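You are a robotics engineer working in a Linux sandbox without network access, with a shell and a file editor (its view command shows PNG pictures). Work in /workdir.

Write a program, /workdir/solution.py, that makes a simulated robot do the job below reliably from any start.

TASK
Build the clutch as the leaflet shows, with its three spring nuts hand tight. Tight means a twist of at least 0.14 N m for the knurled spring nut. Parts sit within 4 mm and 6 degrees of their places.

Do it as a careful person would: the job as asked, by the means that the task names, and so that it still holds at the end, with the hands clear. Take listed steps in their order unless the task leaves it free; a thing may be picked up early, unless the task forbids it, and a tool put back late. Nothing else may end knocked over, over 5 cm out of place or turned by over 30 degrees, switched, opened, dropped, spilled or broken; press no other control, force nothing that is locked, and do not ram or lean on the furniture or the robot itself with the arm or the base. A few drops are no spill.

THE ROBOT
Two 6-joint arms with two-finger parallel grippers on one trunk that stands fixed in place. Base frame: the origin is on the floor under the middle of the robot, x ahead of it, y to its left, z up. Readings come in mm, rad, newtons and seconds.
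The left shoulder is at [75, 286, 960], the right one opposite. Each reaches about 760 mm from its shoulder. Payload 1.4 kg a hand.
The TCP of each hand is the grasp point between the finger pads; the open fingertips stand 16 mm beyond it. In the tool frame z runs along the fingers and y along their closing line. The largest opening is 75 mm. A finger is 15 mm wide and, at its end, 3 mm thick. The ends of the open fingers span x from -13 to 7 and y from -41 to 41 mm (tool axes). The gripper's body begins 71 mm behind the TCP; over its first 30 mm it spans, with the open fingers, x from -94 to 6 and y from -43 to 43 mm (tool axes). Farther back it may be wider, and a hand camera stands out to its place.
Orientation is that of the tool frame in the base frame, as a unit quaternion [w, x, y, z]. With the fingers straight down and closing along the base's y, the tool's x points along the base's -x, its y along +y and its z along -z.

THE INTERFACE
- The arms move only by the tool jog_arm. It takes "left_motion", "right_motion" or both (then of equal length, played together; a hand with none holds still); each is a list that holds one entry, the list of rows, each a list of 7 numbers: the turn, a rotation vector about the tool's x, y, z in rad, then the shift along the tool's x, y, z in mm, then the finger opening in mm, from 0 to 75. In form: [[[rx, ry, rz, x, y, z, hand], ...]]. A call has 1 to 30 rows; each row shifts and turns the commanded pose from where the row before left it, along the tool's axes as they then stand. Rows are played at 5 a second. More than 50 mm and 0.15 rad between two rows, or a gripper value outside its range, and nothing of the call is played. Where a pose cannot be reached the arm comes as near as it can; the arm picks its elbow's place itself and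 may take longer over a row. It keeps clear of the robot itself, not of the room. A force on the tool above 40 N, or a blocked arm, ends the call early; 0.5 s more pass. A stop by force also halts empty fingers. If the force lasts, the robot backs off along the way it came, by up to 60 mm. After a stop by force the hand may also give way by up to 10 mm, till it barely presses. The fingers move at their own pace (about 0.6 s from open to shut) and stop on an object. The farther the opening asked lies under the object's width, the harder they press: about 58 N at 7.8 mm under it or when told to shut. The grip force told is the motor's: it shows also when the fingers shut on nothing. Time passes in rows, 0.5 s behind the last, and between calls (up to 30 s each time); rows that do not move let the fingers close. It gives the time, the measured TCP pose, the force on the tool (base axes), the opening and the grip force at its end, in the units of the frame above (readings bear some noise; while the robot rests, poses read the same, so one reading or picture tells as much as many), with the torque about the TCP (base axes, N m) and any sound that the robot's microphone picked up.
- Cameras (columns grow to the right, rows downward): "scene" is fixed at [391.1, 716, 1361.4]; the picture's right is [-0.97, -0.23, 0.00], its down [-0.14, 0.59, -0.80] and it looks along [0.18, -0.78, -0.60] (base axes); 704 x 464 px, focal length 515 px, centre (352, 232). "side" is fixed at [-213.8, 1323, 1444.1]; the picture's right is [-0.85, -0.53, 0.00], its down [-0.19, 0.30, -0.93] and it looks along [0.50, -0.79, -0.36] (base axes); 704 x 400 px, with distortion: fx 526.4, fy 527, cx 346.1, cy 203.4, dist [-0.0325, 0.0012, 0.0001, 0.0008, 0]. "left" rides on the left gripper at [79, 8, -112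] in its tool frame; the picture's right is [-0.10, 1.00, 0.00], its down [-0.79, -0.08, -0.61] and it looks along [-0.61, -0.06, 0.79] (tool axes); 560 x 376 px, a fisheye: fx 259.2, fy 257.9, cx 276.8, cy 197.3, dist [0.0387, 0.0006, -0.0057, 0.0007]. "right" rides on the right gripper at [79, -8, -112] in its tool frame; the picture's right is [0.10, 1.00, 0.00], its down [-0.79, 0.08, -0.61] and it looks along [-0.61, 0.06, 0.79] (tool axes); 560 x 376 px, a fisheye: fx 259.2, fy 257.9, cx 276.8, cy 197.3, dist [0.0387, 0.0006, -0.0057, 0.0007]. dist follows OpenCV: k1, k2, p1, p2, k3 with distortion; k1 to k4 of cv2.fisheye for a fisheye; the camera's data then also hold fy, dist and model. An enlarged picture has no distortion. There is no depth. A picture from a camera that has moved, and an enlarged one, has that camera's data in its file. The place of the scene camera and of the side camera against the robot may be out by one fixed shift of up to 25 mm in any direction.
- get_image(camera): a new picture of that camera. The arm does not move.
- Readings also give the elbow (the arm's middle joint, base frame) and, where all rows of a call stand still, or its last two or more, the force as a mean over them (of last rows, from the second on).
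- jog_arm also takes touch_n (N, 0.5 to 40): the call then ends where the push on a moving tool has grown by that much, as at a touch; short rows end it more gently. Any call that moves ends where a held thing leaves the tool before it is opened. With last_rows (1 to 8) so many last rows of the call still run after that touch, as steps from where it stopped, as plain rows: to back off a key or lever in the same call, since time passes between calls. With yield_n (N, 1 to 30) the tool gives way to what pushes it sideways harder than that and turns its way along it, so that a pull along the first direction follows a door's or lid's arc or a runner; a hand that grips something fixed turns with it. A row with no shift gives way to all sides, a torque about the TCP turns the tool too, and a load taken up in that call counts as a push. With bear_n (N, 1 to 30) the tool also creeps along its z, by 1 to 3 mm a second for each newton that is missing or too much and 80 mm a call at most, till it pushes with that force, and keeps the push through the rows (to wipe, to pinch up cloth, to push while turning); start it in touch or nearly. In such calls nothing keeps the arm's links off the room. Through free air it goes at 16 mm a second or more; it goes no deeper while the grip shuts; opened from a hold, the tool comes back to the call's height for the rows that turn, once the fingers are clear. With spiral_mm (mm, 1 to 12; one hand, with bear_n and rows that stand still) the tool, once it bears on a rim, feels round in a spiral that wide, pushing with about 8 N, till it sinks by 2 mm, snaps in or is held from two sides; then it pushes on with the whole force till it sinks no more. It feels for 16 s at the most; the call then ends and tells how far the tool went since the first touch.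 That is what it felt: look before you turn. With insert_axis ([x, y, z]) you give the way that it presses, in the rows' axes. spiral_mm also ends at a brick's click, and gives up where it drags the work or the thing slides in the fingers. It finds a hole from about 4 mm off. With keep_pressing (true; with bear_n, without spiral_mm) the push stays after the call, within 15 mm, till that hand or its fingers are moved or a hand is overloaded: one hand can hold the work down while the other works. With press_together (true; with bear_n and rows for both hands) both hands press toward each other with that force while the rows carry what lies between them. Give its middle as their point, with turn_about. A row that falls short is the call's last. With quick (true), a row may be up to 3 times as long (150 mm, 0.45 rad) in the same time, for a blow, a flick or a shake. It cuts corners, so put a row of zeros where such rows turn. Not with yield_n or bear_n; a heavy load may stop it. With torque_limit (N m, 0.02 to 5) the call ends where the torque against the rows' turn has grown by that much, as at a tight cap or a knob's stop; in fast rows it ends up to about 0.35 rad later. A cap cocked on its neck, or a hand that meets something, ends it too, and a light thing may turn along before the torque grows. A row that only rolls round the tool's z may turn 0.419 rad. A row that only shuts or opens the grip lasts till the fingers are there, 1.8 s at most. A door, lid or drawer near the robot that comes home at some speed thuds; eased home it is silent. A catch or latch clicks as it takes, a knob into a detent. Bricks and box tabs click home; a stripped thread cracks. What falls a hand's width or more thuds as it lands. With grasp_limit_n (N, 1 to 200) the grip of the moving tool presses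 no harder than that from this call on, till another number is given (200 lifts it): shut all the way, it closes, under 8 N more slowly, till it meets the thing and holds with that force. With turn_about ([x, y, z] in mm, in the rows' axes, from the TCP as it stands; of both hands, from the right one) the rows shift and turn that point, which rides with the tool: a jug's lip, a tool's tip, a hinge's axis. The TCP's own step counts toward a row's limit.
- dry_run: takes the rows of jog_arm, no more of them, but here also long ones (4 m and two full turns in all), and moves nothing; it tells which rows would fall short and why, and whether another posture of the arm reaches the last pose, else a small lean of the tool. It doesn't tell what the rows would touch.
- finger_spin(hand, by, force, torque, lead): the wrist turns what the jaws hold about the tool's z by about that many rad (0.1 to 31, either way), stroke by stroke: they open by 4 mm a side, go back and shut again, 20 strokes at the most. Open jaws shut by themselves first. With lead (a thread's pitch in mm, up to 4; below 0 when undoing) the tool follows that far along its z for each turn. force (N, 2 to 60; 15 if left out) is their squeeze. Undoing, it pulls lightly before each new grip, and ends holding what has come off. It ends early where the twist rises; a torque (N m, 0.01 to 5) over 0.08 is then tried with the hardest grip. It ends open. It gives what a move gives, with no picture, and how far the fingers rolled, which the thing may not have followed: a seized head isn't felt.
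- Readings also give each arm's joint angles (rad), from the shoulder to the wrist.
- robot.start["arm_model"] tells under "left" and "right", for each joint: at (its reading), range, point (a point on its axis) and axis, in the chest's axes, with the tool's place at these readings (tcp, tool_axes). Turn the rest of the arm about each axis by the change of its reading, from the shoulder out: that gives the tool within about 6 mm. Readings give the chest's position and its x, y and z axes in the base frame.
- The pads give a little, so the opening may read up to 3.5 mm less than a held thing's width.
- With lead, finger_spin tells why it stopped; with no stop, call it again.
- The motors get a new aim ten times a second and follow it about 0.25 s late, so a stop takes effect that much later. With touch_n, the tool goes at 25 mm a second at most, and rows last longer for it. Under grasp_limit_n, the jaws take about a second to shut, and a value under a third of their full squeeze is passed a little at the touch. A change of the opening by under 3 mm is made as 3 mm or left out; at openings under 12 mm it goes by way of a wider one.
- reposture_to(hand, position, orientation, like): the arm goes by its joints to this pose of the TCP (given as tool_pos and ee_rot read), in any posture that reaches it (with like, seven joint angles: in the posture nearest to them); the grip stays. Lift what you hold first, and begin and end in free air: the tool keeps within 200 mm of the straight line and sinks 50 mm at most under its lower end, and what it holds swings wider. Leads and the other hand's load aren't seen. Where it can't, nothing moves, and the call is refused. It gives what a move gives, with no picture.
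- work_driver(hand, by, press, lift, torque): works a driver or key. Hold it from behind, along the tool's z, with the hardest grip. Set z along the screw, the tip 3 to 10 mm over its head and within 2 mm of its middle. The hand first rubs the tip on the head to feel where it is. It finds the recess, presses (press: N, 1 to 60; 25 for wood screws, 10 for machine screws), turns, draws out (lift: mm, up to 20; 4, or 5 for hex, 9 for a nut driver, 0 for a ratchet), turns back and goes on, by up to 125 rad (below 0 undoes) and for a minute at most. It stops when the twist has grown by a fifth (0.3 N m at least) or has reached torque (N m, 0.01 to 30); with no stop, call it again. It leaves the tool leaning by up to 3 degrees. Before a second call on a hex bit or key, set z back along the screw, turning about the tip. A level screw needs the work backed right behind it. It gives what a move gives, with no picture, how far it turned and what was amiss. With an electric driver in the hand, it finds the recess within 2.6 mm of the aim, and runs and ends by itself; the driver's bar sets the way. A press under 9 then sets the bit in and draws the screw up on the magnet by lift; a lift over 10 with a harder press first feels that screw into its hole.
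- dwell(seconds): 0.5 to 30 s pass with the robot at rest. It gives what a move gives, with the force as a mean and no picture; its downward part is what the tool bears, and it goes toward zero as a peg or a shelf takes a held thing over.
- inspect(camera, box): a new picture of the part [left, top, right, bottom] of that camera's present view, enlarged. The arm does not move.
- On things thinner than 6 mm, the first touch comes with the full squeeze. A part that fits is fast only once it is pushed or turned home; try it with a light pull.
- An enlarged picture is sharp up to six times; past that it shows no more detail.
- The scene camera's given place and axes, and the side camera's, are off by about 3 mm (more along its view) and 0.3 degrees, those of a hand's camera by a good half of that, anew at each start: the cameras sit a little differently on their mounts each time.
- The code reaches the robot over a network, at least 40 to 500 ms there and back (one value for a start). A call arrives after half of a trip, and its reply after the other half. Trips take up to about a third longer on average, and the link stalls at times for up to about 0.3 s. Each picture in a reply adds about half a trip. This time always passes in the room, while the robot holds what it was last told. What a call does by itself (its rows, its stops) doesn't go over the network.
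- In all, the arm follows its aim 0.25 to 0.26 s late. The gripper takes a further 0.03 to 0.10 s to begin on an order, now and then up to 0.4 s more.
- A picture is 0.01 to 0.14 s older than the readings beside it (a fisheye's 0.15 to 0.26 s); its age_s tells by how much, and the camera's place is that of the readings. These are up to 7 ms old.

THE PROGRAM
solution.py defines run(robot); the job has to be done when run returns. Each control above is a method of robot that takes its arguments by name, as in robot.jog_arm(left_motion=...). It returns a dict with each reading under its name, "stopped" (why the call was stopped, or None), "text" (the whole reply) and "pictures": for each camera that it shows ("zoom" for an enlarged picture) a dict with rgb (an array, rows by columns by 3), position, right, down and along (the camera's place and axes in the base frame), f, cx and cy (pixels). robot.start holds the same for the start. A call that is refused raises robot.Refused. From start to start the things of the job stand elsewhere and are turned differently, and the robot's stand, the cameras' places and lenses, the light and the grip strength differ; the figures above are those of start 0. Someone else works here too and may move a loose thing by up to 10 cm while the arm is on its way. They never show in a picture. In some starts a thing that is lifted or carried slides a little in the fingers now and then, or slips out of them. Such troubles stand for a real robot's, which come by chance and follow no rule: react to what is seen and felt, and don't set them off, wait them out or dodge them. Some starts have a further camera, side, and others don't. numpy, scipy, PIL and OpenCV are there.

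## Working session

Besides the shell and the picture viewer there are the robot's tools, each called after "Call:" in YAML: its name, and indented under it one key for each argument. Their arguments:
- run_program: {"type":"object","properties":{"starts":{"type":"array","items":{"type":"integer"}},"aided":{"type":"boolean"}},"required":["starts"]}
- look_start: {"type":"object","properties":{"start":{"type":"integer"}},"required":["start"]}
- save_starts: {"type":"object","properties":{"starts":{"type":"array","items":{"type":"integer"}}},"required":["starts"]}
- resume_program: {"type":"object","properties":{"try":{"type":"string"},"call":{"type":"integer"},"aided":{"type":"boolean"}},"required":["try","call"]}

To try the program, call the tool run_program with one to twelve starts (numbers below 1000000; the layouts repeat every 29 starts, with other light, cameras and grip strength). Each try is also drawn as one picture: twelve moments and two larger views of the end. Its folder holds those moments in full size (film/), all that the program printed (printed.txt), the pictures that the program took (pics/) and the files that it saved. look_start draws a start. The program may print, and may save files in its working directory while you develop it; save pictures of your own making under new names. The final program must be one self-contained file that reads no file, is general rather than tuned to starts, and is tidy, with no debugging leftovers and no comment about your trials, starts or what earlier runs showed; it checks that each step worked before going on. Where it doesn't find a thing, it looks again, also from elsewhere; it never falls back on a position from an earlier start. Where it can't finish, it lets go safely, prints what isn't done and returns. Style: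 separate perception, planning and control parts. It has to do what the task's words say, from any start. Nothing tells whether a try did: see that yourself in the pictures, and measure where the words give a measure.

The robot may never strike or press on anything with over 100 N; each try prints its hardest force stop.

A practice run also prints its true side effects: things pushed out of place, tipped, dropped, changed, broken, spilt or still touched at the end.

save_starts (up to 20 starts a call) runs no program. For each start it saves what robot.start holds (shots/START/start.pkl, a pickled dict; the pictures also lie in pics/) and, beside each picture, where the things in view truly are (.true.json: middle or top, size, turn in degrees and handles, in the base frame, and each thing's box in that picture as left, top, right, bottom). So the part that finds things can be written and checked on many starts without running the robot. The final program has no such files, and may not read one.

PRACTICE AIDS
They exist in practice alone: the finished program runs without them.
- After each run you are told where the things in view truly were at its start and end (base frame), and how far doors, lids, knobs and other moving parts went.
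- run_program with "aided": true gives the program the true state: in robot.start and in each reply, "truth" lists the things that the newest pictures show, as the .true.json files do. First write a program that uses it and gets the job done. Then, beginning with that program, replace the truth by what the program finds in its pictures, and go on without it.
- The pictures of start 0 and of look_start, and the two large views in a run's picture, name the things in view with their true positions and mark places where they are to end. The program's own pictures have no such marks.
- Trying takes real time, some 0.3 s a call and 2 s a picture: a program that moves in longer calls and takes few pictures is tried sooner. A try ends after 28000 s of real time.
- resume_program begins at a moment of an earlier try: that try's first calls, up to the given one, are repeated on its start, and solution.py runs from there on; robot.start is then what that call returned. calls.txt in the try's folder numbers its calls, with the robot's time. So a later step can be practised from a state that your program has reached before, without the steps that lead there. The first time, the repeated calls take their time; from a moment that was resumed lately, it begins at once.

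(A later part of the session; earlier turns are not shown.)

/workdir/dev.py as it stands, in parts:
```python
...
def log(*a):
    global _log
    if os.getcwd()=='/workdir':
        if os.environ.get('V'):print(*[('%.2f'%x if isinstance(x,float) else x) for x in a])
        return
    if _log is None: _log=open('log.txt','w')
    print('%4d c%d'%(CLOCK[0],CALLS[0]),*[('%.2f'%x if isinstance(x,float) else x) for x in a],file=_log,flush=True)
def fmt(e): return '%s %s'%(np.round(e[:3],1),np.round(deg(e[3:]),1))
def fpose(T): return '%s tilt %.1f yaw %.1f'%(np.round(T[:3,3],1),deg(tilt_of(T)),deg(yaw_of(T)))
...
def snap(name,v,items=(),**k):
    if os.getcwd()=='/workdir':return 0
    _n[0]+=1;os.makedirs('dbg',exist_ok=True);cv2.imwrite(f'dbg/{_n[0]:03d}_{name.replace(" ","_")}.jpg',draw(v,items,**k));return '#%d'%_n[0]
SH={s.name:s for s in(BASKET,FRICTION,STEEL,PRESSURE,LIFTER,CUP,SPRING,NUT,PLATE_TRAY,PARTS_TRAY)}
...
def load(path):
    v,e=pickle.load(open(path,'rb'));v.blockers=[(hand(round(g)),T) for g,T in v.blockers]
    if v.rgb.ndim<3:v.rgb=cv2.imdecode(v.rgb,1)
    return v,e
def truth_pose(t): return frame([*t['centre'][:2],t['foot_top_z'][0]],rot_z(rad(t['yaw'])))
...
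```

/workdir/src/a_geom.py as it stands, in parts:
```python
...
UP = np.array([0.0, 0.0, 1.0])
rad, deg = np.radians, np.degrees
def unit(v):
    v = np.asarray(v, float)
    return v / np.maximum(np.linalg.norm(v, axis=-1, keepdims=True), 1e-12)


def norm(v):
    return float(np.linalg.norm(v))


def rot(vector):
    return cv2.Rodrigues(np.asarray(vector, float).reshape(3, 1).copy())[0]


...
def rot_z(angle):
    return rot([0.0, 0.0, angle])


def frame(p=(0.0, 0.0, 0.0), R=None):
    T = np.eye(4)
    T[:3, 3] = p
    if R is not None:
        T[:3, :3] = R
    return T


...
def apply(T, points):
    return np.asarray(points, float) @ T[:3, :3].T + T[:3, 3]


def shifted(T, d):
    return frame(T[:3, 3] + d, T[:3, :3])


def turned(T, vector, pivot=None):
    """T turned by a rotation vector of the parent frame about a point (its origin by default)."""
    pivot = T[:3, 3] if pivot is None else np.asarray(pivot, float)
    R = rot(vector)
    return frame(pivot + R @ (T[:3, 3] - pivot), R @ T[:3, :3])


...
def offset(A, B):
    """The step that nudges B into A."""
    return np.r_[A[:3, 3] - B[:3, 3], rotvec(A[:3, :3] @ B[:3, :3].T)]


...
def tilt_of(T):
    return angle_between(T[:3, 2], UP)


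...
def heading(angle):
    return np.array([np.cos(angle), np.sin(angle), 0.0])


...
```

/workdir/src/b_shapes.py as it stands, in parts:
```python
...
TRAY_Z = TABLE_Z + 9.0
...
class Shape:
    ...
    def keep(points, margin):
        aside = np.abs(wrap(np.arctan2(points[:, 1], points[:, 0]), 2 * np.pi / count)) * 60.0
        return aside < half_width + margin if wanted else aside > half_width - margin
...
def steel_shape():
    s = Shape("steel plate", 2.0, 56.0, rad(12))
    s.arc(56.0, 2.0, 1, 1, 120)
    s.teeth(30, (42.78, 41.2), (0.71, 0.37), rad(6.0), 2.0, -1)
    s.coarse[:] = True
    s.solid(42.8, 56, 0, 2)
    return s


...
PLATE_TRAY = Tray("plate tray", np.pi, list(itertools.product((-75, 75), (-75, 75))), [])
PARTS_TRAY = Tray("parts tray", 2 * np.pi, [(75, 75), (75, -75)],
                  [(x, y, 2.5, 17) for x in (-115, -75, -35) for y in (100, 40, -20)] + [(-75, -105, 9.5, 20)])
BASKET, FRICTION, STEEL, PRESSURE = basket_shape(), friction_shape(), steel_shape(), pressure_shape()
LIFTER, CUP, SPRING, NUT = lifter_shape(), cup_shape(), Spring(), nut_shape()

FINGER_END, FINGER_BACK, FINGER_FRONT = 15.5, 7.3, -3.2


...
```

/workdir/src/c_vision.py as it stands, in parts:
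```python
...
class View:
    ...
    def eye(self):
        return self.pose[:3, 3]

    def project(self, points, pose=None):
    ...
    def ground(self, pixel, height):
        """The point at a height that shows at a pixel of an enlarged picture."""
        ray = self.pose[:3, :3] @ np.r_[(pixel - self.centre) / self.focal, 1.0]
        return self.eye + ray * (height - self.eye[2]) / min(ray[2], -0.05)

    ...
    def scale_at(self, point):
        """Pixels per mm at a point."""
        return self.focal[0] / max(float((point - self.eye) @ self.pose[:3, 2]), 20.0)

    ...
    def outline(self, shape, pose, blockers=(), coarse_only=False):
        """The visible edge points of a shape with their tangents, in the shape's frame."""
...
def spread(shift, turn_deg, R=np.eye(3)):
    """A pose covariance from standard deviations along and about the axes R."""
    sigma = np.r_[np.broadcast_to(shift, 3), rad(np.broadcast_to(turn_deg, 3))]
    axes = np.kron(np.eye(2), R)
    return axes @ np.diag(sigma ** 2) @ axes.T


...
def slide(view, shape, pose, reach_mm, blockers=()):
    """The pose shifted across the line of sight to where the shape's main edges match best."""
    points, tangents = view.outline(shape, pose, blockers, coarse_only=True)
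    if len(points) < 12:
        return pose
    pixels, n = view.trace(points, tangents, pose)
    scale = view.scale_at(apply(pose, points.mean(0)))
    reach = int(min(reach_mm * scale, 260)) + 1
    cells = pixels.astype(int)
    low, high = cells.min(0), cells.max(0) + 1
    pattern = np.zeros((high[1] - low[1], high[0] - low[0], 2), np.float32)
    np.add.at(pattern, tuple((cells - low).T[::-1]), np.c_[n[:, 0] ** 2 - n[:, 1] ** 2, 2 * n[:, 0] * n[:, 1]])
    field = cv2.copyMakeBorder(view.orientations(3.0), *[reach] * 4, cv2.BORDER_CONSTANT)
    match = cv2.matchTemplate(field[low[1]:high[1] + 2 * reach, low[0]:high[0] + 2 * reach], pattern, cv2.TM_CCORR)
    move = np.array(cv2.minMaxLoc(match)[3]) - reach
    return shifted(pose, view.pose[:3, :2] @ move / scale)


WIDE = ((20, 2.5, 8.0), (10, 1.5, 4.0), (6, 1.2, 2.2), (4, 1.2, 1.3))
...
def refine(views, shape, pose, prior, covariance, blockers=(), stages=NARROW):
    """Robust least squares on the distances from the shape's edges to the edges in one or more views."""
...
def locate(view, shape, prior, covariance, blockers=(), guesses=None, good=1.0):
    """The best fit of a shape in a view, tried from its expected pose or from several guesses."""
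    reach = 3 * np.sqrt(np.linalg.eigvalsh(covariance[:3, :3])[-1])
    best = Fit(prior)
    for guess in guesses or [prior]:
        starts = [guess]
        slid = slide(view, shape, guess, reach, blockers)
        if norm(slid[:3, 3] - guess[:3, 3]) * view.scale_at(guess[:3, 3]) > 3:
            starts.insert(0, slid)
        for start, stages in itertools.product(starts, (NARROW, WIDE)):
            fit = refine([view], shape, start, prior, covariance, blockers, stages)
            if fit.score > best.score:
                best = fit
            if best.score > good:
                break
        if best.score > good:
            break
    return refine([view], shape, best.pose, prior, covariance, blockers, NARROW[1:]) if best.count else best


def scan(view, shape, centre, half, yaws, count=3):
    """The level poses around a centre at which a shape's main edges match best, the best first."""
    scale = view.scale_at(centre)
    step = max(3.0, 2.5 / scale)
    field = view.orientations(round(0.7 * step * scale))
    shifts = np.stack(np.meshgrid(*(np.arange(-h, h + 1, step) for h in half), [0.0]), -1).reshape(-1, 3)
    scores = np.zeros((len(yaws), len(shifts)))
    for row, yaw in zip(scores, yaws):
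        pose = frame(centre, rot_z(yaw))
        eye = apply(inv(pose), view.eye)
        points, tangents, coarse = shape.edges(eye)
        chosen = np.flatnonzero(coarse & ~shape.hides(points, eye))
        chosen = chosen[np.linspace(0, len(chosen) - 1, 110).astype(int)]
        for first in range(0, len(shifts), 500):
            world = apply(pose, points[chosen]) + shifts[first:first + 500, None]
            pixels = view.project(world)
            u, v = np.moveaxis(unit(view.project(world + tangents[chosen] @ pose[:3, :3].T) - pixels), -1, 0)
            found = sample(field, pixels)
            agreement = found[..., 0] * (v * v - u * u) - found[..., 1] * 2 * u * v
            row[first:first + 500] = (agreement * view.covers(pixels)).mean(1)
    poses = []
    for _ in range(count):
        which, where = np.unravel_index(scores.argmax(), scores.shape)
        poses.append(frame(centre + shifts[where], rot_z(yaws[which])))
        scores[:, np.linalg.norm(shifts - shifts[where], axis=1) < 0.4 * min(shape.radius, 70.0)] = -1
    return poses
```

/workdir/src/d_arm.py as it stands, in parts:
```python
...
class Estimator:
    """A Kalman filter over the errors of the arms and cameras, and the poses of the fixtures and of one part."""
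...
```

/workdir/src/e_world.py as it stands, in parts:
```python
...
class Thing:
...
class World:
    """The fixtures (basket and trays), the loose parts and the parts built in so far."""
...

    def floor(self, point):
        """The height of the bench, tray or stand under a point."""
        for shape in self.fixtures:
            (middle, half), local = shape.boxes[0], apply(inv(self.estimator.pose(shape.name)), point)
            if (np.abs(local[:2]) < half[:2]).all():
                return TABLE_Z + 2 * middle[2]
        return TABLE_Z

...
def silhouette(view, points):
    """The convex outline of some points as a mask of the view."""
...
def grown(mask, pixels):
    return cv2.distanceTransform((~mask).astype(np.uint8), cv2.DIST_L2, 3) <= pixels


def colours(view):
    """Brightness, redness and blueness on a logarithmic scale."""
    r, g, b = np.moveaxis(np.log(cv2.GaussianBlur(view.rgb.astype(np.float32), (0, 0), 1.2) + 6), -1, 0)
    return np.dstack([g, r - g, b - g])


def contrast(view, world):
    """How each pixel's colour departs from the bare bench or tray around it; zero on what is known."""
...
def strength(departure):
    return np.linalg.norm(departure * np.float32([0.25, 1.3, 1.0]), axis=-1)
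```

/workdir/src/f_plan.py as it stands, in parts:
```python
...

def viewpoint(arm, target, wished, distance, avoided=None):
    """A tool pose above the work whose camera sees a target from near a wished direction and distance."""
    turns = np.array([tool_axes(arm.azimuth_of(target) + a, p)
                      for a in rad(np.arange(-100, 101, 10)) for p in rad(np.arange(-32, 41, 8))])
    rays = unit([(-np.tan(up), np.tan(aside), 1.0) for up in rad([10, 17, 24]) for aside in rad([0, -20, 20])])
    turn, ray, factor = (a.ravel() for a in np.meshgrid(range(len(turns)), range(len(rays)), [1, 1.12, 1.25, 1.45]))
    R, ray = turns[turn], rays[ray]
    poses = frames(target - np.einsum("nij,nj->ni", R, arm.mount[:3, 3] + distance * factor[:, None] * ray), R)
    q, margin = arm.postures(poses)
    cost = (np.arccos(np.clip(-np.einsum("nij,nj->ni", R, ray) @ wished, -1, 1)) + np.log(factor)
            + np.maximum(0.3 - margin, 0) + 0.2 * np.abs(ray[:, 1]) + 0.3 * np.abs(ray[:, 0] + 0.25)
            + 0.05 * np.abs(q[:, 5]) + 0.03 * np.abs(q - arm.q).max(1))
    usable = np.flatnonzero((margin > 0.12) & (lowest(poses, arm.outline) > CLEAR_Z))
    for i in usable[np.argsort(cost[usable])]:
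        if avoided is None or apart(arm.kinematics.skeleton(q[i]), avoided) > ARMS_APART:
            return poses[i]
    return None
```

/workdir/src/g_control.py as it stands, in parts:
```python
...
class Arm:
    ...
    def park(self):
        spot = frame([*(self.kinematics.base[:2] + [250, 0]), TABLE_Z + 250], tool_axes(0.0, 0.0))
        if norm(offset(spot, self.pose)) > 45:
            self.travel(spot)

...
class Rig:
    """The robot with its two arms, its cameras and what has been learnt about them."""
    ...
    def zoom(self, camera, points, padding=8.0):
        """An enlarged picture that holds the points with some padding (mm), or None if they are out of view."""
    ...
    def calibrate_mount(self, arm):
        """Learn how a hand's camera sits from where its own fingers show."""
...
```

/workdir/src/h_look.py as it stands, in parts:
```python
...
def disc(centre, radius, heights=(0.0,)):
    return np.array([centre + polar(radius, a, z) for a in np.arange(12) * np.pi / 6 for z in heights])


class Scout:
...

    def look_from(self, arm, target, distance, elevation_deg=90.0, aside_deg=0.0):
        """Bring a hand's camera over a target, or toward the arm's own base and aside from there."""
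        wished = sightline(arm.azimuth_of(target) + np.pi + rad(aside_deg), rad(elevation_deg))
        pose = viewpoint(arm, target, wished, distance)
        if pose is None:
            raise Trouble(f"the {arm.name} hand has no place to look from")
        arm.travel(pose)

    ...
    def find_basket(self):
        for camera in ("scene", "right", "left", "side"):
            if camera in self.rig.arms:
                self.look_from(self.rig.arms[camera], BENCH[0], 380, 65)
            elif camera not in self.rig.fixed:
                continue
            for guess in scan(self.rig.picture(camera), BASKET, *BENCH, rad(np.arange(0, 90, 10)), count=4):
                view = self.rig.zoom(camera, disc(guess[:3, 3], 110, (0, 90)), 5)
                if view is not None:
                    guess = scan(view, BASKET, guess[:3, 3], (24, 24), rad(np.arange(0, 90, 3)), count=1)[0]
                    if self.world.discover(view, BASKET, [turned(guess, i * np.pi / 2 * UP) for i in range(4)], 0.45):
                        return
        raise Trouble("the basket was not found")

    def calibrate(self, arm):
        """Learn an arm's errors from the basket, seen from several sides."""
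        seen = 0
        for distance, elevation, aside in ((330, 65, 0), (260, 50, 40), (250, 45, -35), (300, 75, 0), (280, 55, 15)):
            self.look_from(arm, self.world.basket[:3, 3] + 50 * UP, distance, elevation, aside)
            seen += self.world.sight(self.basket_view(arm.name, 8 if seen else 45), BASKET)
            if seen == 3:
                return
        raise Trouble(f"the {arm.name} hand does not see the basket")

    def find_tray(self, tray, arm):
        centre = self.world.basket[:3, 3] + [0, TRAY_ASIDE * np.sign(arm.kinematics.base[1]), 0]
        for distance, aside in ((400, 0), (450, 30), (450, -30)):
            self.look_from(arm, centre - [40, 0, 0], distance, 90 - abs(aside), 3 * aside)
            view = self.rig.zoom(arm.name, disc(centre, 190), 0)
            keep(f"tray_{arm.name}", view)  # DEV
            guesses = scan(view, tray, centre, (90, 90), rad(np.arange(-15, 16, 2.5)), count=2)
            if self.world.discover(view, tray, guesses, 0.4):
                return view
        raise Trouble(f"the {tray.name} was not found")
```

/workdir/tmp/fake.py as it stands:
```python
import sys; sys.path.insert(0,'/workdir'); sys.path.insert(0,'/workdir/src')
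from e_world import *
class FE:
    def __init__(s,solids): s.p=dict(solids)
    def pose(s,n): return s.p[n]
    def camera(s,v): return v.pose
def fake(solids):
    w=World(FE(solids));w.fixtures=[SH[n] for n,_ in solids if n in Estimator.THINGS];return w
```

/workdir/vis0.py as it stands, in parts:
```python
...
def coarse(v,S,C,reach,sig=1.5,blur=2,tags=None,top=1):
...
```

```bash
cd /workdir && python3 - <<'E'
p='src/f_plan.py';s=open(p).read()
s=s.replace("def viewpoint(arm, target, wished, distance, avoided=None):","def viewpoint(arm, target, radius, wished, distance, avoided=None):")
s=s.replace("sees a target from near","sees a disc from near")
s=s.replace("""    rays = unit([(-np.tan(up), np.tan(aside), 1.0) for up in rad([10, 17, 24]) for aside in rad([0, -20, 20])])
""","""    least = max(np.arctan(radius / distance), rad(10))
    rays = unit([(-np.tan(least + more), np.tan(aside), 1.0) for more in rad([0, 6, 12]) for aside in rad([0, -18, 18])])
""")
s=s.replace("0.3 * np.abs(ray[:, 0] + 0.25)","0.6 * np.abs(ray[:, 0] + 0.25)")
open(p,'w').write(s)

p='src/c_vision.py';s=open(p).read()
s=s.replace('''main edges match best."""
    points, tangents = view.outline(shape, pose, blockers, coarse_only=True)
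    if len(points) < 12:
        return pose
''','''main edges match best, and how well."""
    points, tangents = view.outline(shape, pose, blockers, coarse_only=True)
    if len(points) < 12:
        return pose, 0.0
''')
s=s.replace("return shifted(pose, view.pose[:3, :2] @ move / scale)","return shifted(pose, view.pose[:3, :2] @ move / scale), float(match.max()) / len(points)")
s=s.replace("slid = slide(view, shape, guess, reach, blockers)","slid = slide(view, shape, guess, reach, blockers)[0]")
open(p,'w').write(s)

p='src/b_shapes.py';s=open(p).read()
s=s.replace("    s.coarse[:] = True\n","    s.coarse |= np.abs((s.creases[:, 1] * unit(s.creases[:, 0])).sum(1)) < 0.3\n")
s=s.replace('''
FINGER_END,''','''LEAFLET = [FRICTION, STEEL, FRICTION, STEEL, FRICTION, LIFTER, PRESSURE, *[CUP] * 3, *[SPRING] * 3, *[NUT] * 3]
PLATES = (FRICTION, PRESSURE, STEEL)

FINGER_END,''',1)
open(p,'w').write(s)

p='src/e_world.py';s=open(p).read()
s=s.replace('''    def floor(self''','''    def missing(self, shapes):
        """Those of some shapes of which not every piece is accounted for."""
        known = [thing.shape for thing in self.loose] + [shape for shape, _ in self.built]
        return [shape for shape in shapes if known.count(shape) < LEAFLET.count(shape)]

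    def floor(self''')
s+='''

class Blob:
    """A patch that stands out from the bench or tray, with the kinds of small part that its colour allows."""

    def __init__(self, view, mask, departure):
        self.pixel = np.argwhere(mask).mean(0)[::-1] + 0.5
        self.point = view.ground(self.pixel, TRAY_Z + 8)
        _, red, blue = departure[mask].T
        _, redness, blueness = colours(view)[mask].T
        self.salience = float(np.median(strength(departure[mask])))
        self.blue, self.yellow = np.mean((blue - red > 0.8) & (blueness - redness > 0.4)), np.mean(blue < -0.3)
        self.shapes = [SPRING] * (self.blue > 0.15) + [CUP, NUT] * (self.yellow > 0.08) + [LIFTER] * (self.yellow < 0.5)


def blobs(view, departure, least=0.11):
    """The patches of a contrast map that are wide enough to be parts, the most striking first."""
    scale = view.scale_at(view.ground(view.size / 2, TRAY_Z))
    found = []
    for threshold in (2.5 * least, least):
        mask = grown(~grown(strength(departure) < threshold, 2.2 * scale), 2.2 * scale)
        count, labels = cv2.connectedComponents(mask.astype(np.uint8))
        for patch in (labels == i for i in range(1, count)):
            if patch.sum() > 50 * scale ** 2 and not any(patch[tuple(b.pixel[::-1].astype(int))] for b in found):
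                found.append(Blob(view, patch, departure))
    return sorted(found, key=lambda blob: -blob.salience)


def rested(world, view, pixel, shape, R):
    """The pose, turned by R, in which a shape rests on the floor with its middle at a pixel."""
    pose = frame(R=R)
    middle, bottom = shape.middle(pose), apply(pose, shape.cloud)[:, 2].min()
    floor = world.floor(view.ground(pixel, TRAY_Z + middle[2] - bottom))
    return shifted(pose, view.ground(pixel, floor + middle[2] - bottom) - middle)


LYING = {CUP: 83.0, LIFTER: 73.0, SPRING: 90.0, NUT: 90.0}


def attitudes(shape, level):
    """How a small part may rest (standing, or else lying, leaning or upside down), with the doubt in degrees."""
    spins = [rot_z(a) for a in rad([0, 90, 180, 270])] if shape is SPRING else [np.eye(3)]
    if level:
        return [(spin, 2.0) for spin in spins]
    ways = [(LYING[shape], a) for a in range(0, 180 if shape in (SPRING, NUT) else 360, 15 if shape is SPRING else 20)]
    ways += [(22.0, a) for a in range(0, 360, 60)] + [(42.0, a) for a in range(0, 360, 45) if shape is not SPRING]
    ways += [(180.0, 0)] * (shape in (CUP, LIFTER))
    return [(rot_z(rad(a)) @ rot([0, rad(tilt), 0]) @ spin, 10.0) for tilt, a in ways for spin in spins[::2]]


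def coverage(view, salient, fit, shape):
    """How much of a fit's outline stands out from the floor, less how much of the strip around it does."""
    inside = silhouette(view, apply(fit.pose, shape.cloud))
    scale = view.scale_at(fit.pose[:3, 3])
    strip = grown(inside, 4 * scale) & ~grown(inside, 1.5 * scale)
    return float(salient[inside].mean() - salient[strip].mean()) if strip.any() else 0.0


def identify_small(world, view, point, shapes):
    """The small part that best explains what shows at a point of a close view, with its score."""
    salient = strength(contrast(view, world)) > 0.16
    pixel, solids, best = view.project(point), world.solids(), (0.0, None)
    for level in (True, False):
        starts = []
        for shape in shapes:
            for R, doubt in attitudes(shape, level):
                pose, match = slide(view, shape, rested(world, view, pixel, shape, R), 9.0, solids)
                starts.append((match, shape, rested(world, view, view.project(shape.middle(pose)), shape, R), doubt))
        for shape in shapes:
            for _, _, pose, doubt in sorted((s for s in starts if s[1] is shape), key=lambda s: -s[0])[:5]:
                spin = 50.0 if shape is SPRING else 0.1
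                covariance = spread([4, 4, 2 + 0.2 * doubt], 0) + spread(0, [doubt, doubt, spin], pose[:3, :3])
                fit = refine([view], shape, pose, pose, covariance, solids, WIDE)
                score = fit.score + 0.3 * (coverage(view, salient, fit, shape) - 1) - 0.03 * (not level)
                if fit.count > 30 and score > best[0]:
                    best = score, Thing(shape, fit.pose)
        if best[0] > 0.68:
            break
    return best


def identify_plate(world, view, point, shapes):
    """The ring or plate that best explains what shows around a point of a close view, with its score."""
    best, solids = (0.0, None), world.solids()
    for shape in shapes:
        yaws = np.arange(0, shape.period, rad(4 if shape is STEEL else 7.5))
        guess = scan(view, shape, point, (12, 12), yaws, count=1)[0]
        guesses = [guess] + [turned(guess, UP * shape.period * k / 3) for k in (1, 2) if shape is STEEL]
        leaning = [turned(shifted(guess, -4 * UP), rad(9) * heading(a)) for a in np.arange(6) * np.pi / 3]
        fit = locate(view, shape, guess, spread([5, 5, 7], [7, 7, 5]), solids, guesses + leaning, good=0.6)
        score = fit.quality - 0.1 * (shape is STEEL)
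        if fit.count > 100 and score > best[0]:
            best = score, Thing(shape, fit.pose)
    return best
'''
open(p,'w').write(s)

p='src/h_look.py';s=open(p).read()
s=s.replace("def look_from(self, arm, target, distance,","def look_from(self, arm, target, radius, distance,").replace("viewpoint(arm, target, wished","viewpoint(arm, target, radius, wished")
s=s.replace("BENCH[0], 380, 65","BENCH[0], 200, 400, 65").replace("+ 50 * UP, distance,","+ 50 * UP, 80, distance,")
s=s.replace("centre - [40, 0, 0], distance,","centre - [20, 0, 0], 185, distance,").replace("disc(centre, 190), 0)","disc(centre, 215), 0)")
s=s.replace('''            keep(f"tray_{arm.name}", view)  # DEV\n''','')
s+='''
    def examine(self, arm, view, centre, radius):
        """Identify, each in a close view, what shows in a wide view around a centre and is not yet known."""
        world = self.world
        keep(f"{CALLS[0]:03d}_wide", view, solids=[(s.name, p) for s, p in world.solids()], centre=centre, radius=radius)  # DEV
        tried = [thing.middle for thing in world.loose if thing.shape in PLATES]
        for shape in (STEEL, PRESSURE):
            yaws = np.arange(0, shape.period, rad(20))
            for guess in scan(view, shape, np.r_[centre[:2], TRAY_Z + 9], (radius, radius), yaws, count=5):
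                point = guess[:3, 3]
                if world.missing(PLATES) and all(norm((point - p)[:2]) > 80 for p in tried):
                    self.identify(identify_plate, arm, point, 80, world.missing(PLATES))
                    tried = [thing.middle for thing in world.loose if thing.shape in PLATES]
        tried = []
        while len(tried) < 16:
            blob = next((b for b in blobs(view, contrast(view, world)) if world.missing(b.shapes)
                         and all(norm(b.point - p) > 6 for p in tried)), None)
            if blob is None:
                break
            tried.append(blob.point)
            log("blob", blob.point, blob.salience, blob.blue, blob.yellow)  # DEV
            self.identify(identify_small, arm, blob.point, 36, world.missing(blob.shapes))

    def identify(self, method, arm, point, radius, shapes):
        view = self.rig.zoom(arm.name, disc(point, radius), 0)
        if view is not None:
            keep(f"{CALLS[0]:03d}_{method.__name__}", view, solids=[(s.name, p) for s, p in self.world.solids()], point=point, shapes=[s.name for s in shapes])  # DEV
            score, thing = method(self.world, view, point, shapes)
            log(snap(method.__name__, view, [(thing.shape, thing.pose)] if thing else []), method.__name__, score, thing and thing.shape.name, thing and fpose(thing.pose))  # DEV
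            if score > 0.45:
                self.world.loose.append(thing)
'''
open(p,'w').write(s)
p='tmp/fake.py';s=open(p).read()
s=s.replace(";return w",";w.loose=[Thing(SH[n],p) for n,p in solids if n not in Estimator.THINGS];return w")
open(p,'w').write(s)
E
cat > solution.py <<'E'
import sys; sys.path.insert(0,'/workdir'); sys.path.insert(0,'/workdir/src')
from h_look import *
def run(robot):
    t0=time.process_time()
    rig=Rig(robot);w=World(rig.estimator);s=Scout(rig,w);E=rig.estimator
    truth=robot.start['truth']
    for a in rig.arms.values(): rig.calibrate_mount(a)
    s.find_basket()
    tb=truth_pose([t for t in truth if t['name']==BASKET.name][0])
    for a in rig.arms.values(): a.park()
    for name,tray in(('left',PLATE_TRAY),('right',PARTS_TRAY)):
        a=rig.arms[name];s.calibrate(a);log('basket err',fmt(offset(w.basket,tb)))
        v=s.find_tray(tray,a);T=E.pose(tray.name)
        s.examine(a,v,T[:3,3],150)
        if name=='left':a.park()
    log('missing',[x.name for x in w.missing(set(LEAFLET))])
    d=offset(w.basket,tb)[:3]
    for t in truth[1:]:
        c=[x for x in w.loose if x.shape.name==t['name']]
        x=min(c,key=lambda x:norm(x.middle-d-t['centre']),default=None)
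        log('CHECK',t['name'],t['centre'],t['tilt'],x and np.round(x.middle-d-t['centre'],1),x and round(deg(tilt_of(x.pose))))
    pickle.dump((truth,d),open('truth.pkl','wb'))
    log('cpu',time.process_time()-t0)
E
cat > tmp/t.py <<'E'
from fake import *
r='020_start0'
v,_=load(f'runs/{r}/views/tray_right.pkl');_,e=load(f'runs/{r}/views/tile00.pkl');w=fake(e['solids'])
for b in blobs(v,contrast(v,w)):
    print(b.point,b.salience,[s.name for s in b.shapes])
v,e=load(f'runs/{r}/views/tile00.pkl')
for b in blobs(v,contrast(v,w)):
    t=time.time();sc,th=identify_small(w,v,b.point,b.shapes);print(sc,th.shape.name,fpose(th.pose),time.time()-t)
v,e=load(f'runs/{r}/views/rings.pkl')
for g in scan(v,STEEL,np.array([575,200,758.]),(150,150),[0],5):
    t=time.time();sc,th=identify_plate(w,v,g[:3,3],PLATES);print(sc,th.shape.name,fpose(th.pose),time.time()-t)
E
python3 tmp/t.py; python3 -c "import solution"
```

```text
Traceback (most recent call last):
  File "/workdir/tmp/t.py", line 4, in <module>
    for b in blobs(v,contrast(v,w)):
             ~~~~~^^^^^^^^^^^^^^^^^
  File "/workdir/src/e_world.py", line 164, in blobs
    found.append(Blob(view, patch, departure))
                 ~~~~^^^^^^^^^^^^^^^^^^^^^^^^
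  File "/workdir/src/e_world.py", line 152, in __init__
    self.shapes = [SPRING] * (self.blue > 0.15) + [CUP, NUT] * (self.yellow > 0.08) + [LIFTER] * (self.yellow < 0.5)
                  ~~~~~~~~~^~~~~~~~~~~~~~~~~~~~
TypeError: can't multiply sequence by non-int of type 'numpy.bool'
```

```bash
cd /workdir && python3 - <<'E'
p='src/e_world.py';s=open(p).read()
s=s.replace("""        self.blue, self.yellow = np.mean((blue - red > 0.8) & (blueness - redness > 0.4)), np.mean(blue < -0.3)
""","""        self.blue = float(np.mean((blue - red > 0.8) & (blueness - redness > 0.4)))
        self.yellow = float(np.mean(blue < -0.3))
""")
open(p,'w').write(s)
E
python3 tmp/t.py; python3 -c "import solution"
```

```text
[ 449.8  -315.95  757.  ] 0.9475467205047607 ['clutch spring', 'clutch lifter']
[ 485.57 -381.37  757.  ] 0.9175156950950623 ['clutch spring', 'clutch lifter']
[ 577.45 -419.95  757.  ] 0.8604791760444641 ['spring cup', 'knurled spring nut']
[ 464.16 -447.04  757.  ] 0.816139817237854 ['spring cup', 'knurled spring nut']
[ 434.72 -281.16  757.  ] 0.6691696643829346 ['spring cup', 'knurled spring nut']
[ 522.57 -176.16  757.  ] 0.6063156127929688 ['spring cup', 'knurled spring nut']
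[ 578.14 -332.34  757.  ] 0.5640978813171387 ['spring cup', 'knurled spring nut']
[ 453.34 -161.43  757.  ] 0.560029923915863 ['clutch spring', 'clutch lifter']
[ 532.32 -386.8   757.  ] 0.5459370613098145 ['spring cup', 'knurled spring nut']
[ 659.34 -392.52  757.  ] 0.3775648772716522 ['clutch lifter']
[ 678.54 -349.77  757.  ] 0.3495948910713196 ['clutch lifter']
[ 670.94 -443.67  757.  ] 0.3440305292606354 ['clutch lifter']
[ 567.31 -287.99  757.  ] 0.3315502405166626 ['clutch lifter']
[ 614.95 -246.38  757.  ] 0.23661209642887115 ['clutch lifter']
[ 658.92 -293.28  757.  ] 0.22962477803230286 ['clutch lifter']
[ 664.47 -198.    757.  ] 0.22039324045181274 ['clutch lifter']
[ 713.29 -245.29  757.  ] 0.18479537963867188 ['clutch lifter']
0.3854455592366294 knurled spring nut [ 438.3 -273.8  740.5] tilt 46.7 yaw -89.7 0.6052184104919434
0.3849541774415106 knurled spring nut [ 438.4 -273.9  741. ] tilt 46.1 yaw -89.9 0.5467603206634521
0.6697848895521381 clutch lifter [ 481.2 -387.   748.1] tilt 20.7 yaw 60.0 0.771831750869751
0.8015927812089491 spring cup [ 530.8 -384.4  748.4] tilt 0.6 yaw -0.0 0.16318678855895996
0.7384491854668271 clutch lifter [ 447.1 -313.1  748.9] tilt 0.6 yaw 0.0 0.13804268836975098
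0.7477658238397688 steel plate [499.9 273.4 759.6] tilt 0.4 yaw 6.5 0.516521692276001
0.6671773451360039 steel plate [651.3 124.8 758.3] tilt 0.0 yaw 6.5 0.6965954303741455
0.7898235640853218 friction plate [646.7 274.3 764.5] tilt 0.4 yaw 0.5 0.39063382148742676
0.6694027436452414 steel plate [651.5 124.7 757.9] tilt 0.1 yaw -5.3 0.7773990631103516
0.7477988156953543 steel plate [499.9 273.4 759.6] tilt 0.4 yaw 6.5 0.7416167259216309
```

```bash
cd /workdir && python3 - <<'E'
p='src/e_world.py';s=open(p).read()
s=s.replace("""        self.shapes = [SPRING] * (self.blue > 0.15) + [CUP, NUT] * (self.yellow > 0.08) + [LIFTER] * (self.yellow < 0.5)
""","""        self.shapes = [SPRING] * (self.blue > 0.15) + [CUP, NUT] * (self.yellow > 0.08)
        self.shapes += [LIFTER] * (self.blue < 0.4 and self.yellow < 0.4)
""")
open(p,'w').write(s)
p='src/c_vision.py';s=open(p).read()
s=s.replace("< 0.4 * min(shape.radius, 70.0)] = -1","< 50.0] = -1")
open(p,'w').write(s)
p='src/h_look.py';s=open(p).read()
a=s.index("        tried = [thing.middle for");b=s.index("        tried = []\n")
s=s[:a]+'''        for shape in world.missing(PLATES):
            yaws = np.arange(0, shape.period, rad(15))
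            for guess in scan(view, shape, np.r_[centre[:2], TRAY_Z + 9], (radius, radius), yaws, count=3):
                free = all(norm(guess[:2, 3] - p[:2, 3]) > 80 for s, p in world.solids() if s in (*PLATES, BASKET))
                if free and world.missing([shape]):
                    self.identify(identify_plate, arm, guess[:3, 3], 80, world.missing(PLATES))
'''+s[b:]
open(p,'w').write(s)
E
python3 -c "import solution"
```

```text
(no output)
```

Call:
run_program:
  starts: [0,1,5,6,11,16,18,20]
  aided: true

```text
start 0: the program ran to its end; ended at 62 s after 36 calls; force stops 0; side effects: none; picture: runs/021_start0/film.png
truly, at the start (base frame, mm): clutch basket middle [604.0, -52.0, 786.0], turned -95.0 degrees; friction plate middle [504.0, 128.0, 760.0], turned -89.0 degrees; steel plate middle [501.0, 278.0, 759.0], turned -89.0 degrees; friction plate middle [651.0, 281.0, 760.0], turned -89.0 degrees; steel plate middle [654.0, 131.0, 759.0], turned -89.0 degrees; friction plate middle [670.0, -240.0, 760.0], turned -90.0 degrees; clutch lifter middle [564.0, -283.0, 759.0], turned -17.0 degrees; pressure plate middle [670.0, -390.0, 770.0], turned -90.0 degrees; spring cup middle [524.0, -173.0, 760.0], turned 66.0 degrees; clutch spring middle [456.0, -143.0, 748.0], turned 37.0 degrees; spring cup middle [534.0, -380.0, 760.0], turned -122.0 degrees; clutch spring middle [451.0, -310.0, 765.0], turned -150.0 degrees; spring cup middle [580.0, -326.0, 760.0], turned -173.0 degrees; clutch spring middle [486.0, -374.0, 765.0], turned -10.0 degrees; knurled spring nut middle [441.0, -275.0, 749.0], turned 91.0 degrees; knurled spring nut middle [583.0, -415.0, 755.0], turned -15.0 degrees
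truly, at the end (base frame, mm): clutch basket middle [604.0, -52.0, 786.0], turned -95.0 degrees; friction plate middle [504.0, 128.0, 760.0], turned -89.0 degrees; steel plate middle [501.0, 278.0, 759.0], turned -89.0 degrees; friction plate middle [651.0, 281.0, 760.0], turned -89.0 degrees; steel plate middle [654.0, 131.0, 759.0], turned -89.0 degrees; friction plate middle [670.0, -240.0, 760.0], turned -90.0 degrees; clutch lifter middle [564.0, -283.0, 759.0], turned -17.0 degrees; pressure plate middle [670.0, -390.0, 770.0], turned -90.0 degrees; spring cup middle [524.0, -173.0, 760.0], turned 66.0 degrees; clutch spring middle [456.0, -143.0, 748.0], turned 37.0 degrees; spring cup middle [534.0, -380.0, 760.0], turned -122.0 degrees; clutch spring middle [451.0, -310.0, 765.0], turned -150.0 degrees; spring cup middle [580.0, -326.0, 760.0], turned -173.0 degrees; clutch spring middle [486.0, -374.0, 765.0], turned -10.0 degrees; knurled spring nut middle [441.0, -275.0, 749.0], turned 91.0 degrees; knurled spring nut middle [583.0, -415.0, 755.0], turned -15.0 degrees

start 1: the program ran to its end; ended at 65 s after 43 calls; force stops 0; side effects: none; picture: runs/021_start1/film.png
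truly, at the start (base frame, mm): clutch basket middle [593.0, -15.0, 786.0], turned 83.0 degrees; friction plate middle [452.0, 199.0, 760.0], turned -91.0 degrees; steel plate middle [456.0, 349.0, 759.0], turned -91.0 degrees; friction plate middle [606.0, 345.0, 760.0], turned -91.0 degrees; steel plate middle [602.0, 195.0, 759.0], turned -91.0 degrees; friction plate middle [620.0, -190.0, 760.0], turned -90.0 degrees; clutch lifter middle [486.0, -275.0, 759.0], turned -14.0 degrees; pressure plate middle [649.0, -342.0, 767.0], turned -56.0 degrees; spring cup middle [510.0, -165.0, 760.0], turned -90.0 degrees; clutch spring middle [468.0, -98.0, 748.0], turned 180.0 degrees; spring cup middle [510.0, -225.0, 760.0], turned -90.0 degrees; clutch spring middle [402.0, -290.0, 765.0], turned 107.0 degrees; spring cup middle [531.0, -289.0, 760.0], turned -177.0 degrees; clutch spring middle [511.0, -396.0, 765.0], turned 71.0 degrees; knurled spring nut middle [405.0, -159.0, 755.0], turned 37.0 degrees; knurled spring nut middle [418.0, -222.0, 755.0], turned -123.0 degrees
truly, at the end (base frame, mm): clutch basket middle [593.0, -15.0, 786.0], turned 83.0 degrees; friction plate middle [452.0, 199.0, 760.0], turned -91.0 degrees; steel plate middle [456.0, 349.0, 759.0], turned -91.0 degrees; friction plate middle [606.0, 345.0, 760.0], turned -91.0 degrees; steel plate middle [602.0, 195.0, 759.0], turned -91.0 degrees; friction plate middle [620.0, -190.0, 760.0], turned -90.0 degrees; clutch lifter middle [486.0, -275.0, 759.0], turned -14.0 degrees; pressure plate middle [649.0, -342.0, 767.0], turned -56.0 degrees; spring cup middle [510.0, -165.0, 760.0], turned -90.0 degrees; clutch spring middle [468.0, -98.0, 748.0], turned 180.0 degrees; spring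 cup middle [510.0, -225.0, 760.0], turned -90.0 degrees; clutch spring middle [402.0, -290.0, 765.0], turned 107.0 degrees; spring cup middle [531.0, -289.0, 760.0], turned -177.0 degrees; clutch spring middle [511.0, -396.0, 765.0], turned 71.0 degrees; knurled spring nut middle [405.0, -159.0, 755.0], turned 37.0 degrees; knurled spring nut middle [418.0, -222.0, 755.0], turned -123.0 degrees

start 5: the program ran to its end; ended at 65 s after 40 calls; force stops 0; side effects: none; picture: runs/021_start5/film.png
truly, at the start (base frame, mm): clutch basket middle [528.0, 3.0, 786.0], turned -20.0 degrees; friction plate middle [470.0, 190.0, 760.0], turned -90.0 degrees; steel plate middle [470.0, 340.0, 759.0], turned -90.0 degrees; friction plate middle [620.0, 340.0, 760.0], turned -90.0 degrees; steel plate middle [620.0, 190.0, 759.0], turned -90.0 degrees; friction plate middle [620.0, -190.0, 760.0], turned -90.0 degrees; clutch lifter middle [414.0, -355.0, 759.0], turned 50.0 degrees; pressure plate middle [599.0, -369.0, 766.0], turned 92.0 degrees; spring cup middle [372.0, -269.0, 751.0], turned 82.0 degrees; clutch spring middle [474.0, -177.0, 765.0], turned 12.0 degrees; spring cup middle [509.0, -343.0, 760.0], turned 61.0 degrees; clutch spring middle [430.0, -390.0, 765.0], turned 154.0 degrees; spring cup middle [513.0, -270.0, 760.0], turned 127.0 degrees; clutch spring middle [468.0, -331.0, 765.0], turned 176.0 degrees; knurled spring nut middle [423.0, -129.0, 755.0], turned -78.0 degrees; knurled spring nut middle [490.0, -221.0, 755.0], turned 47.0 degrees
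truly, at the end (base frame, mm): clutch basket middle [528.0, 3.0, 786.0], turned -20.0 degrees; friction plate middle [470.0, 190.0, 760.0], turned -90.0 degrees; steel plate middle [470.0, 340.0, 759.0], turned -90.0 degrees; friction plate middle [620.0, 340.0, 760.0], turned -90.0 degrees; steel plate middle [620.0, 190.0, 759.0], turned -90.0 degrees; friction plate middle [620.0, -190.0, 760.0], turned -90.0 degrees; clutch lifter middle [414.0, -355.0, 759.0], turned 50.0 degrees; pressure plate middle [599.0, -369.0, 766.0], turned 92.0 degrees; spring cup middle [372.0, -269.0, 751.0], turned 82.0 degrees; clutch spring middle [474.0, -177.0, 765.0], turned 12.0 degrees; spring cup middle [509.0, -343.0, 760.0], turned 61.0 degrees; clutch spring middle [430.0, -390.0, 765.0], turned 154.0 degrees; spring cup middle [513.0, -270.0, 760.0], turned 127.0 degrees; clutch spring middle [468.0, -331.0, 765.0], turned 176.0 degrees; knurled spring nut middle [423.0, -129.0, 755.0], turned -78.0 degrees; knurled spring nut middle [490.0, -221.0, 755.0], turned 47.0 degrees

start 6: the program ran to its end; ended at 66 s after 36 calls; force stops 0; side effects: none; picture: runs/021_start6/film.png
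truly, at the start (base frame, mm): clutch basket middle [550.0, 50.0, 786.0], turned -90.0 degrees; friction plate middle [463.0, 227.0, 760.0], turned -89.0 degrees; steel plate middle [460.0, 377.0, 759.0], turned -89.0 degrees; friction plate middle [610.0, 379.0, 760.0], turned -89.0 degrees; steel plate middle [613.0, 229.0, 759.0], turned -89.0 degrees; friction plate middle [620.0, -140.0, 760.0], turned -90.0 degrees; clutch lifter middle [410.0, -326.0, 759.0], turned -21.0 degrees; pressure plate middle [654.0, -346.0, 763.0], turned -36.0 degrees; spring cup middle [522.0, -44.0, 751.0], turned 0.0 degrees; clutch spring middle [453.0, -142.0, 765.0], turned 168.0 degrees; spring cup middle [507.0, -342.0, 760.0], turned -7.0 degrees; clutch spring middle [404.0, -279.0, 765.0], turned -62.0 degrees; spring cup middle [517.0, -271.0, 760.0], turned -4.0 degrees; clutch spring middle [502.0, -306.0, 765.0], turned 87.0 degrees; knurled spring nut middle [430.0, -81.0, 755.0], turned 22.0 degrees; knurled spring nut middle [548.0, -321.0, 755.0], turned -49.0 degrees
truly, at the end (base frame, mm): clutch basket middle [550.0, 50.0, 786.0], turned -90.0 degrees; friction plate middle [463.0, 227.0, 760.0], turned -89.0 degrees; steel plate middle [460.0, 377.0, 759.0], turned -89.0 degrees; friction plate middle [610.0, 379.0, 760.0], turned -89.0 degrees; steel plate middle [613.0, 229.0, 759.0], turned -89.0 degrees; friction plate middle [620.0, -140.0, 760.0], turned -90.0 degrees; clutch lifter middle [410.0, -326.0, 759.0], turned -21.0 degrees; pressure plate middle [654.0, -346.0, 763.0], turned -36.0 degrees; spring cup middle [522.0, -44.0, 751.0], turned 0.0 degrees; clutch spring middle [453.0, -142.0, 765.0], turned 168.0 degrees; spring cup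 middle [507.0, -342.0, 760.0], turned -7.0 degrees; clutch spring middle [404.0, -279.0, 765.0], turned -62.0 degrees; spring cup middle [517.0, -271.0, 760.0], turned -4.0 degrees; clutch spring middle [502.0, -306.0, 765.0], turned 87.0 degrees; knurled spring nut middle [430.0, -81.0, 755.0], turned 22.0 degrees; knurled spring nut middle [548.0, -321.0, 755.0], turned -49.0 degrees

start 11: the program ran to its end; ended at 63 s after 37 calls; force stops 0; side effects: none; picture: runs/021_start11/film.png
truly, at the start (base frame, mm): clutch basket middle [595.0, 13.0, 786.0], turned 7.0 degrees; friction plate middle [516.0, 196.0, 760.0], turned -89.0 degrees; steel plate middle [513.0, 346.0, 759.0], turned -89.0 degrees; friction plate middle [663.0, 349.0, 760.0], turned -89.0 degrees; steel plate middle [666.0, 199.0, 759.0], turned -89.0 degrees; friction plate middle [670.0, -190.0, 760.0], turned -90.0 degrees; clutch lifter middle [536.0, -337.0, 759.0], turned -173.0 degrees; pressure plate middle [672.0, -358.0, 770.0], turned -136.0 degrees; spring cup middle [560.0, -165.0, 760.0], turned -90.0 degrees; clutch spring middle [480.0, -133.0, 765.0], turned -96.0 degrees; spring cup middle [532.0, -218.0, 760.0], turned -146.0 degrees; clutch spring middle [504.0, -258.0, 765.0], turned 99.0 degrees; spring cup middle [560.0, -285.0, 760.0], turned -90.0 degrees; clutch spring middle [560.0, -385.0, 765.0], turned -3.0 degrees; knurled spring nut middle [439.0, -373.0, 750.0], turned 71.0 degrees; knurled spring nut middle [478.0, -328.0, 755.0], turned 7.0 degrees
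truly, at the end (base frame, mm): clutch basket middle [595.0, 13.0, 786.0], turned 7.0 degrees; friction plate middle [516.0, 196.0, 760.0], turned -89.0 degrees; steel plate middle [513.0, 346.0, 759.0], turned -89.0 degrees; friction plate middle [663.0, 349.0, 760.0], turned -89.0 degrees; steel plate middle [666.0, 199.0, 759.0], turned -89.0 degrees; friction plate middle [670.0, -190.0, 760.0], turned -90.0 degrees; clutch lifter middle [536.0, -337.0, 759.0], turned -173.0 degrees; pressure plate middle [672.0, -358.0, 770.0], turned -136.0 degrees; spring cup middle [560.0, -165.0, 760.0], turned -90.0 degrees; clutch spring middle [480.0, -133.0, 765.0], turned -96.0 degrees; spring cup middle [532.0, -218.0, 760.0], turned -146.0 degrees; clutch spring middle [504.0, -258.0, 765.0], turned 99.0 degrees; spring cup middle [560.0, -285.0, 760.0], turned -90.0 degrees; clutch spring middle [560.0, -385.0, 765.0], turned -3.0 degrees; knurled spring nut middle [439.0, -373.0, 750.0], turned 71.0 degrees; knurled spring nut middle [478.0, -328.0, 755.0], turned 7.0 degrees

start 16: the program ran to its end; ended at 75 s after 37 calls; force stops 0; side effects: none; picture: runs/021_start16/film.png
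truly, at the start (base frame, mm): clutch basket middle [529.0, 7.0, 786.0], turned 8.0 degrees; friction plate middle [470.0, 190.0, 760.0], turned -90.0 degrees; steel plate middle [470.0, 340.0, 759.0], turned -90.0 degrees; friction plate middle [620.0, 340.0, 760.0], turned -90.0 degrees; steel plate middle [620.0, 190.0, 759.0], turned -90.0 degrees; friction plate middle [620.0, -190.0, 760.0], turned -90.0 degrees; clutch lifter middle [528.0, -382.0, 759.0], turned -110.0 degrees; pressure plate middle [657.0, -396.0, 762.0], turned -148.0 degrees; spring cup middle [420.0, -127.0, 760.0], turned -26.0 degrees; clutch spring middle [414.0, -187.0, 765.0], turned -156.0 degrees; spring cup middle [402.0, -326.0, 760.0], turned 66.0 degrees; clutch spring middle [420.0, -376.0, 765.0], turned 178.0 degrees; spring cup middle [546.0, -306.0, 760.0], turned 150.0 degrees; clutch spring middle [513.0, -202.0, 765.0], turned -160.0 degrees; knurled spring nut middle [498.0, -111.0, 751.0], turned 16.0 degrees; knurled spring nut middle [407.0, -232.0, 755.0], turned 24.0 degrees
truly, at the end (base frame, mm): clutch basket middle [529.0, 7.0, 786.0], turned 8.0 degrees; friction plate middle [470.0, 190.0, 760.0], turned -90.0 degrees; steel plate middle [470.0, 340.0, 759.0], turned -90.0 degrees; friction plate middle [620.0, 340.0, 760.0], turned -90.0 degrees; steel plate middle [620.0, 190.0, 759.0], turned -90.0 degrees; friction plate middle [620.0, -190.0, 760.0], turned -90.0 degrees; clutch lifter middle [528.0, -382.0, 759.0], turned -110.0 degrees; pressure plate middle [657.0, -396.0, 762.0], turned -148.0 degrees; spring cup middle [420.0, -127.0, 760.0], turned -26.0 degrees; clutch spring middle [414.0, -187.0, 765.0], turned -156.0 degrees; spring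 cup middle [402.0, -326.0, 760.0], turned 66.0 degrees; clutch spring middle [420.0, -376.0, 765.0], turned 178.0 degrees; spring cup middle [546.0, -306.0, 760.0], turned 150.0 degrees; clutch spring middle [513.0, -202.0, 765.0], turned -160.0 degrees; knurled spring nut middle [498.0, -111.0, 751.0], turned 16.0 degrees; knurled spring nut middle [407.0, -232.0, 755.0], turned 24.0 degrees

start 18: the program ran to its end; ended at 79 s after 50 calls; force stops 0; side effects: none; picture: runs/021_start18/film.png
truly, at the start (base frame, mm): clutch basket middle [539.0, -56.0, 786.0], turned -95.0 degrees; friction plate middle [399.0, 148.0, 760.0], turned -95.0 degrees; steel plate middle [411.0, 298.0, 759.0], turned -95.0 degrees; friction plate middle [561.0, 285.0, 760.0], turned -95.0 degrees; steel plate middle [549.0, 136.0, 759.0], turned -95.0 degrees; friction plate middle [570.0, -240.0, 760.0], turned -90.0 degrees; clutch lifter middle [363.0, -369.0, 759.0], turned 71.0 degrees; pressure plate middle [571.0, -404.0, 770.0], turned 32.0 degrees; spring cup middle [376.0, -141.0, 751.0], turned 2.0 degrees; clutch spring middle [450.0, -175.0, 765.0], turned -128.0 degrees; spring cup middle [461.0, -336.0, 760.0], turned -161.0 degrees; clutch spring middle [420.0, -275.0, 765.0], turned -90.0 degrees; spring cup middle [442.0, -381.0, 760.0], turned -68.0 degrees; clutch spring middle [420.0, -335.0, 765.0], turned -90.0 degrees; knurled spring nut middle [340.0, -284.0, 751.0], turned 1.0 degrees; knurled spring nut middle [366.0, -422.0, 755.0], turned 67.0 degrees
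truly, at the end (base frame, mm): clutch basket middle [539.0, -56.0, 786.0], turned -95.0 degrees; friction plate middle [399.0, 148.0, 760.0], turned -95.0 degrees; steel plate middle [411.0, 298.0, 759.0], turned -95.0 degrees; friction plate middle [561.0, 285.0, 760.0], turned -95.0 degrees; steel plate middle [549.0, 136.0, 759.0], turned -95.0 degrees; friction plate middle [570.0, -240.0, 760.0], turned -90.0 degrees; clutch lifter middle [363.0, -369.0, 759.0], turned 71.0 degrees; pressure plate middle [571.0, -404.0, 770.0], turned 32.0 degrees; spring cup middle [376.0, -141.0, 751.0], turned 2.0 degrees; clutch spring middle [450.0, -175.0, 765.0], turned -128.0 degrees; spring cup middle [461.0, -336.0, 760.0], turned -161.0 degrees; clutch spring middle [420.0, -275.0, 765.0], turned -90.0 degrees; spring cup middle [442.0, -381.0, 760.0], turned -68.0 degrees; clutch spring middle [420.0, -335.0, 765.0], turned -90.0 degrees; knurled spring nut middle [340.0, -284.0, 751.0], turned 1.0 degrees; knurled spring nut middle [366.0, -422.0, 755.0], turned 67.0 degrees

start 20: the program ran to its end; ended at 60 s after 37 calls; force stops 0; side effects: none; picture: runs/021_start20/film.png
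truly, at the start (base frame, mm): clutch basket middle [595.0, 60.0, 786.0], turned -81.0 degrees; friction plate middle [470.0, 240.0, 760.0], turned -90.0 degrees; steel plate middle [470.0, 390.0, 759.0], turned -90.0 degrees; friction plate middle [620.0, 390.0, 760.0], turned -90.0 degrees; steel plate middle [620.0, 240.0, 759.0], turned -90.0 degrees; friction plate middle [620.0, -140.0, 760.0], turned -90.0 degrees; clutch lifter middle [443.0, -303.0, 759.0], turned 59.0 degrees; pressure plate middle [625.0, -316.0, 770.0], turned -165.0 degrees; spring cup middle [444.0, -43.0, 751.0], turned -179.0 degrees; clutch spring middle [376.0, -219.0, 748.0], turned -88.0 degrees; spring cup middle [489.0, -192.0, 760.0], turned 43.0 degrees; clutch spring middle [516.0, -306.0, 765.0], turned 31.0 degrees; spring cup middle [510.0, -235.0, 760.0], turned -90.0 degrees; clutch spring middle [468.0, -249.0, 765.0], turned 22.0 degrees; knurled spring nut middle [503.0, -59.0, 749.0], turned -180.0 degrees; knurled spring nut middle [430.0, -175.0, 755.0], turned -90.0 degrees
truly, at the end (base frame, mm): clutch basket middle [595.0, 60.0, 786.0], turned -81.0 degrees; friction plate middle [470.0, 240.0, 760.0], turned -90.0 degrees; steel plate middle [470.0, 390.0, 759.0], turned -90.0 degrees; friction plate middle [620.0, 390.0, 760.0], turned -90.0 degrees; steel plate middle [620.0, 240.0, 759.0], turned -90.0 degrees; friction plate middle [620.0, -140.0, 760.0], turned -90.0 degrees; clutch lifter middle [443.0, -303.0, 759.0], turned 59.0 degrees; pressure plate middle [625.0, -316.0, 770.0], turned -165.0 degrees; spring cup middle [444.0, -43.0, 751.0], turned -179.0 degrees; clutch spring middle [376.0, -219.0, 748.0], turned -88.0 degrees; spring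 cup middle [489.0, -192.0, 760.0], turned 43.0 degrees; clutch spring middle [516.0, -306.0, 765.0], turned 31.0 degrees; spring cup middle [510.0, -235.0, 760.0], turned -90.0 degrees; clutch spring middle [468.0, -249.0, 765.0], turned 22.0 degrees; knurled spring nut middle [503.0, -59.0, 749.0], turned -180.0 degrees; knurled spring nut middle [430.0, -175.0, 755.0], turned -90.0 degrees
```

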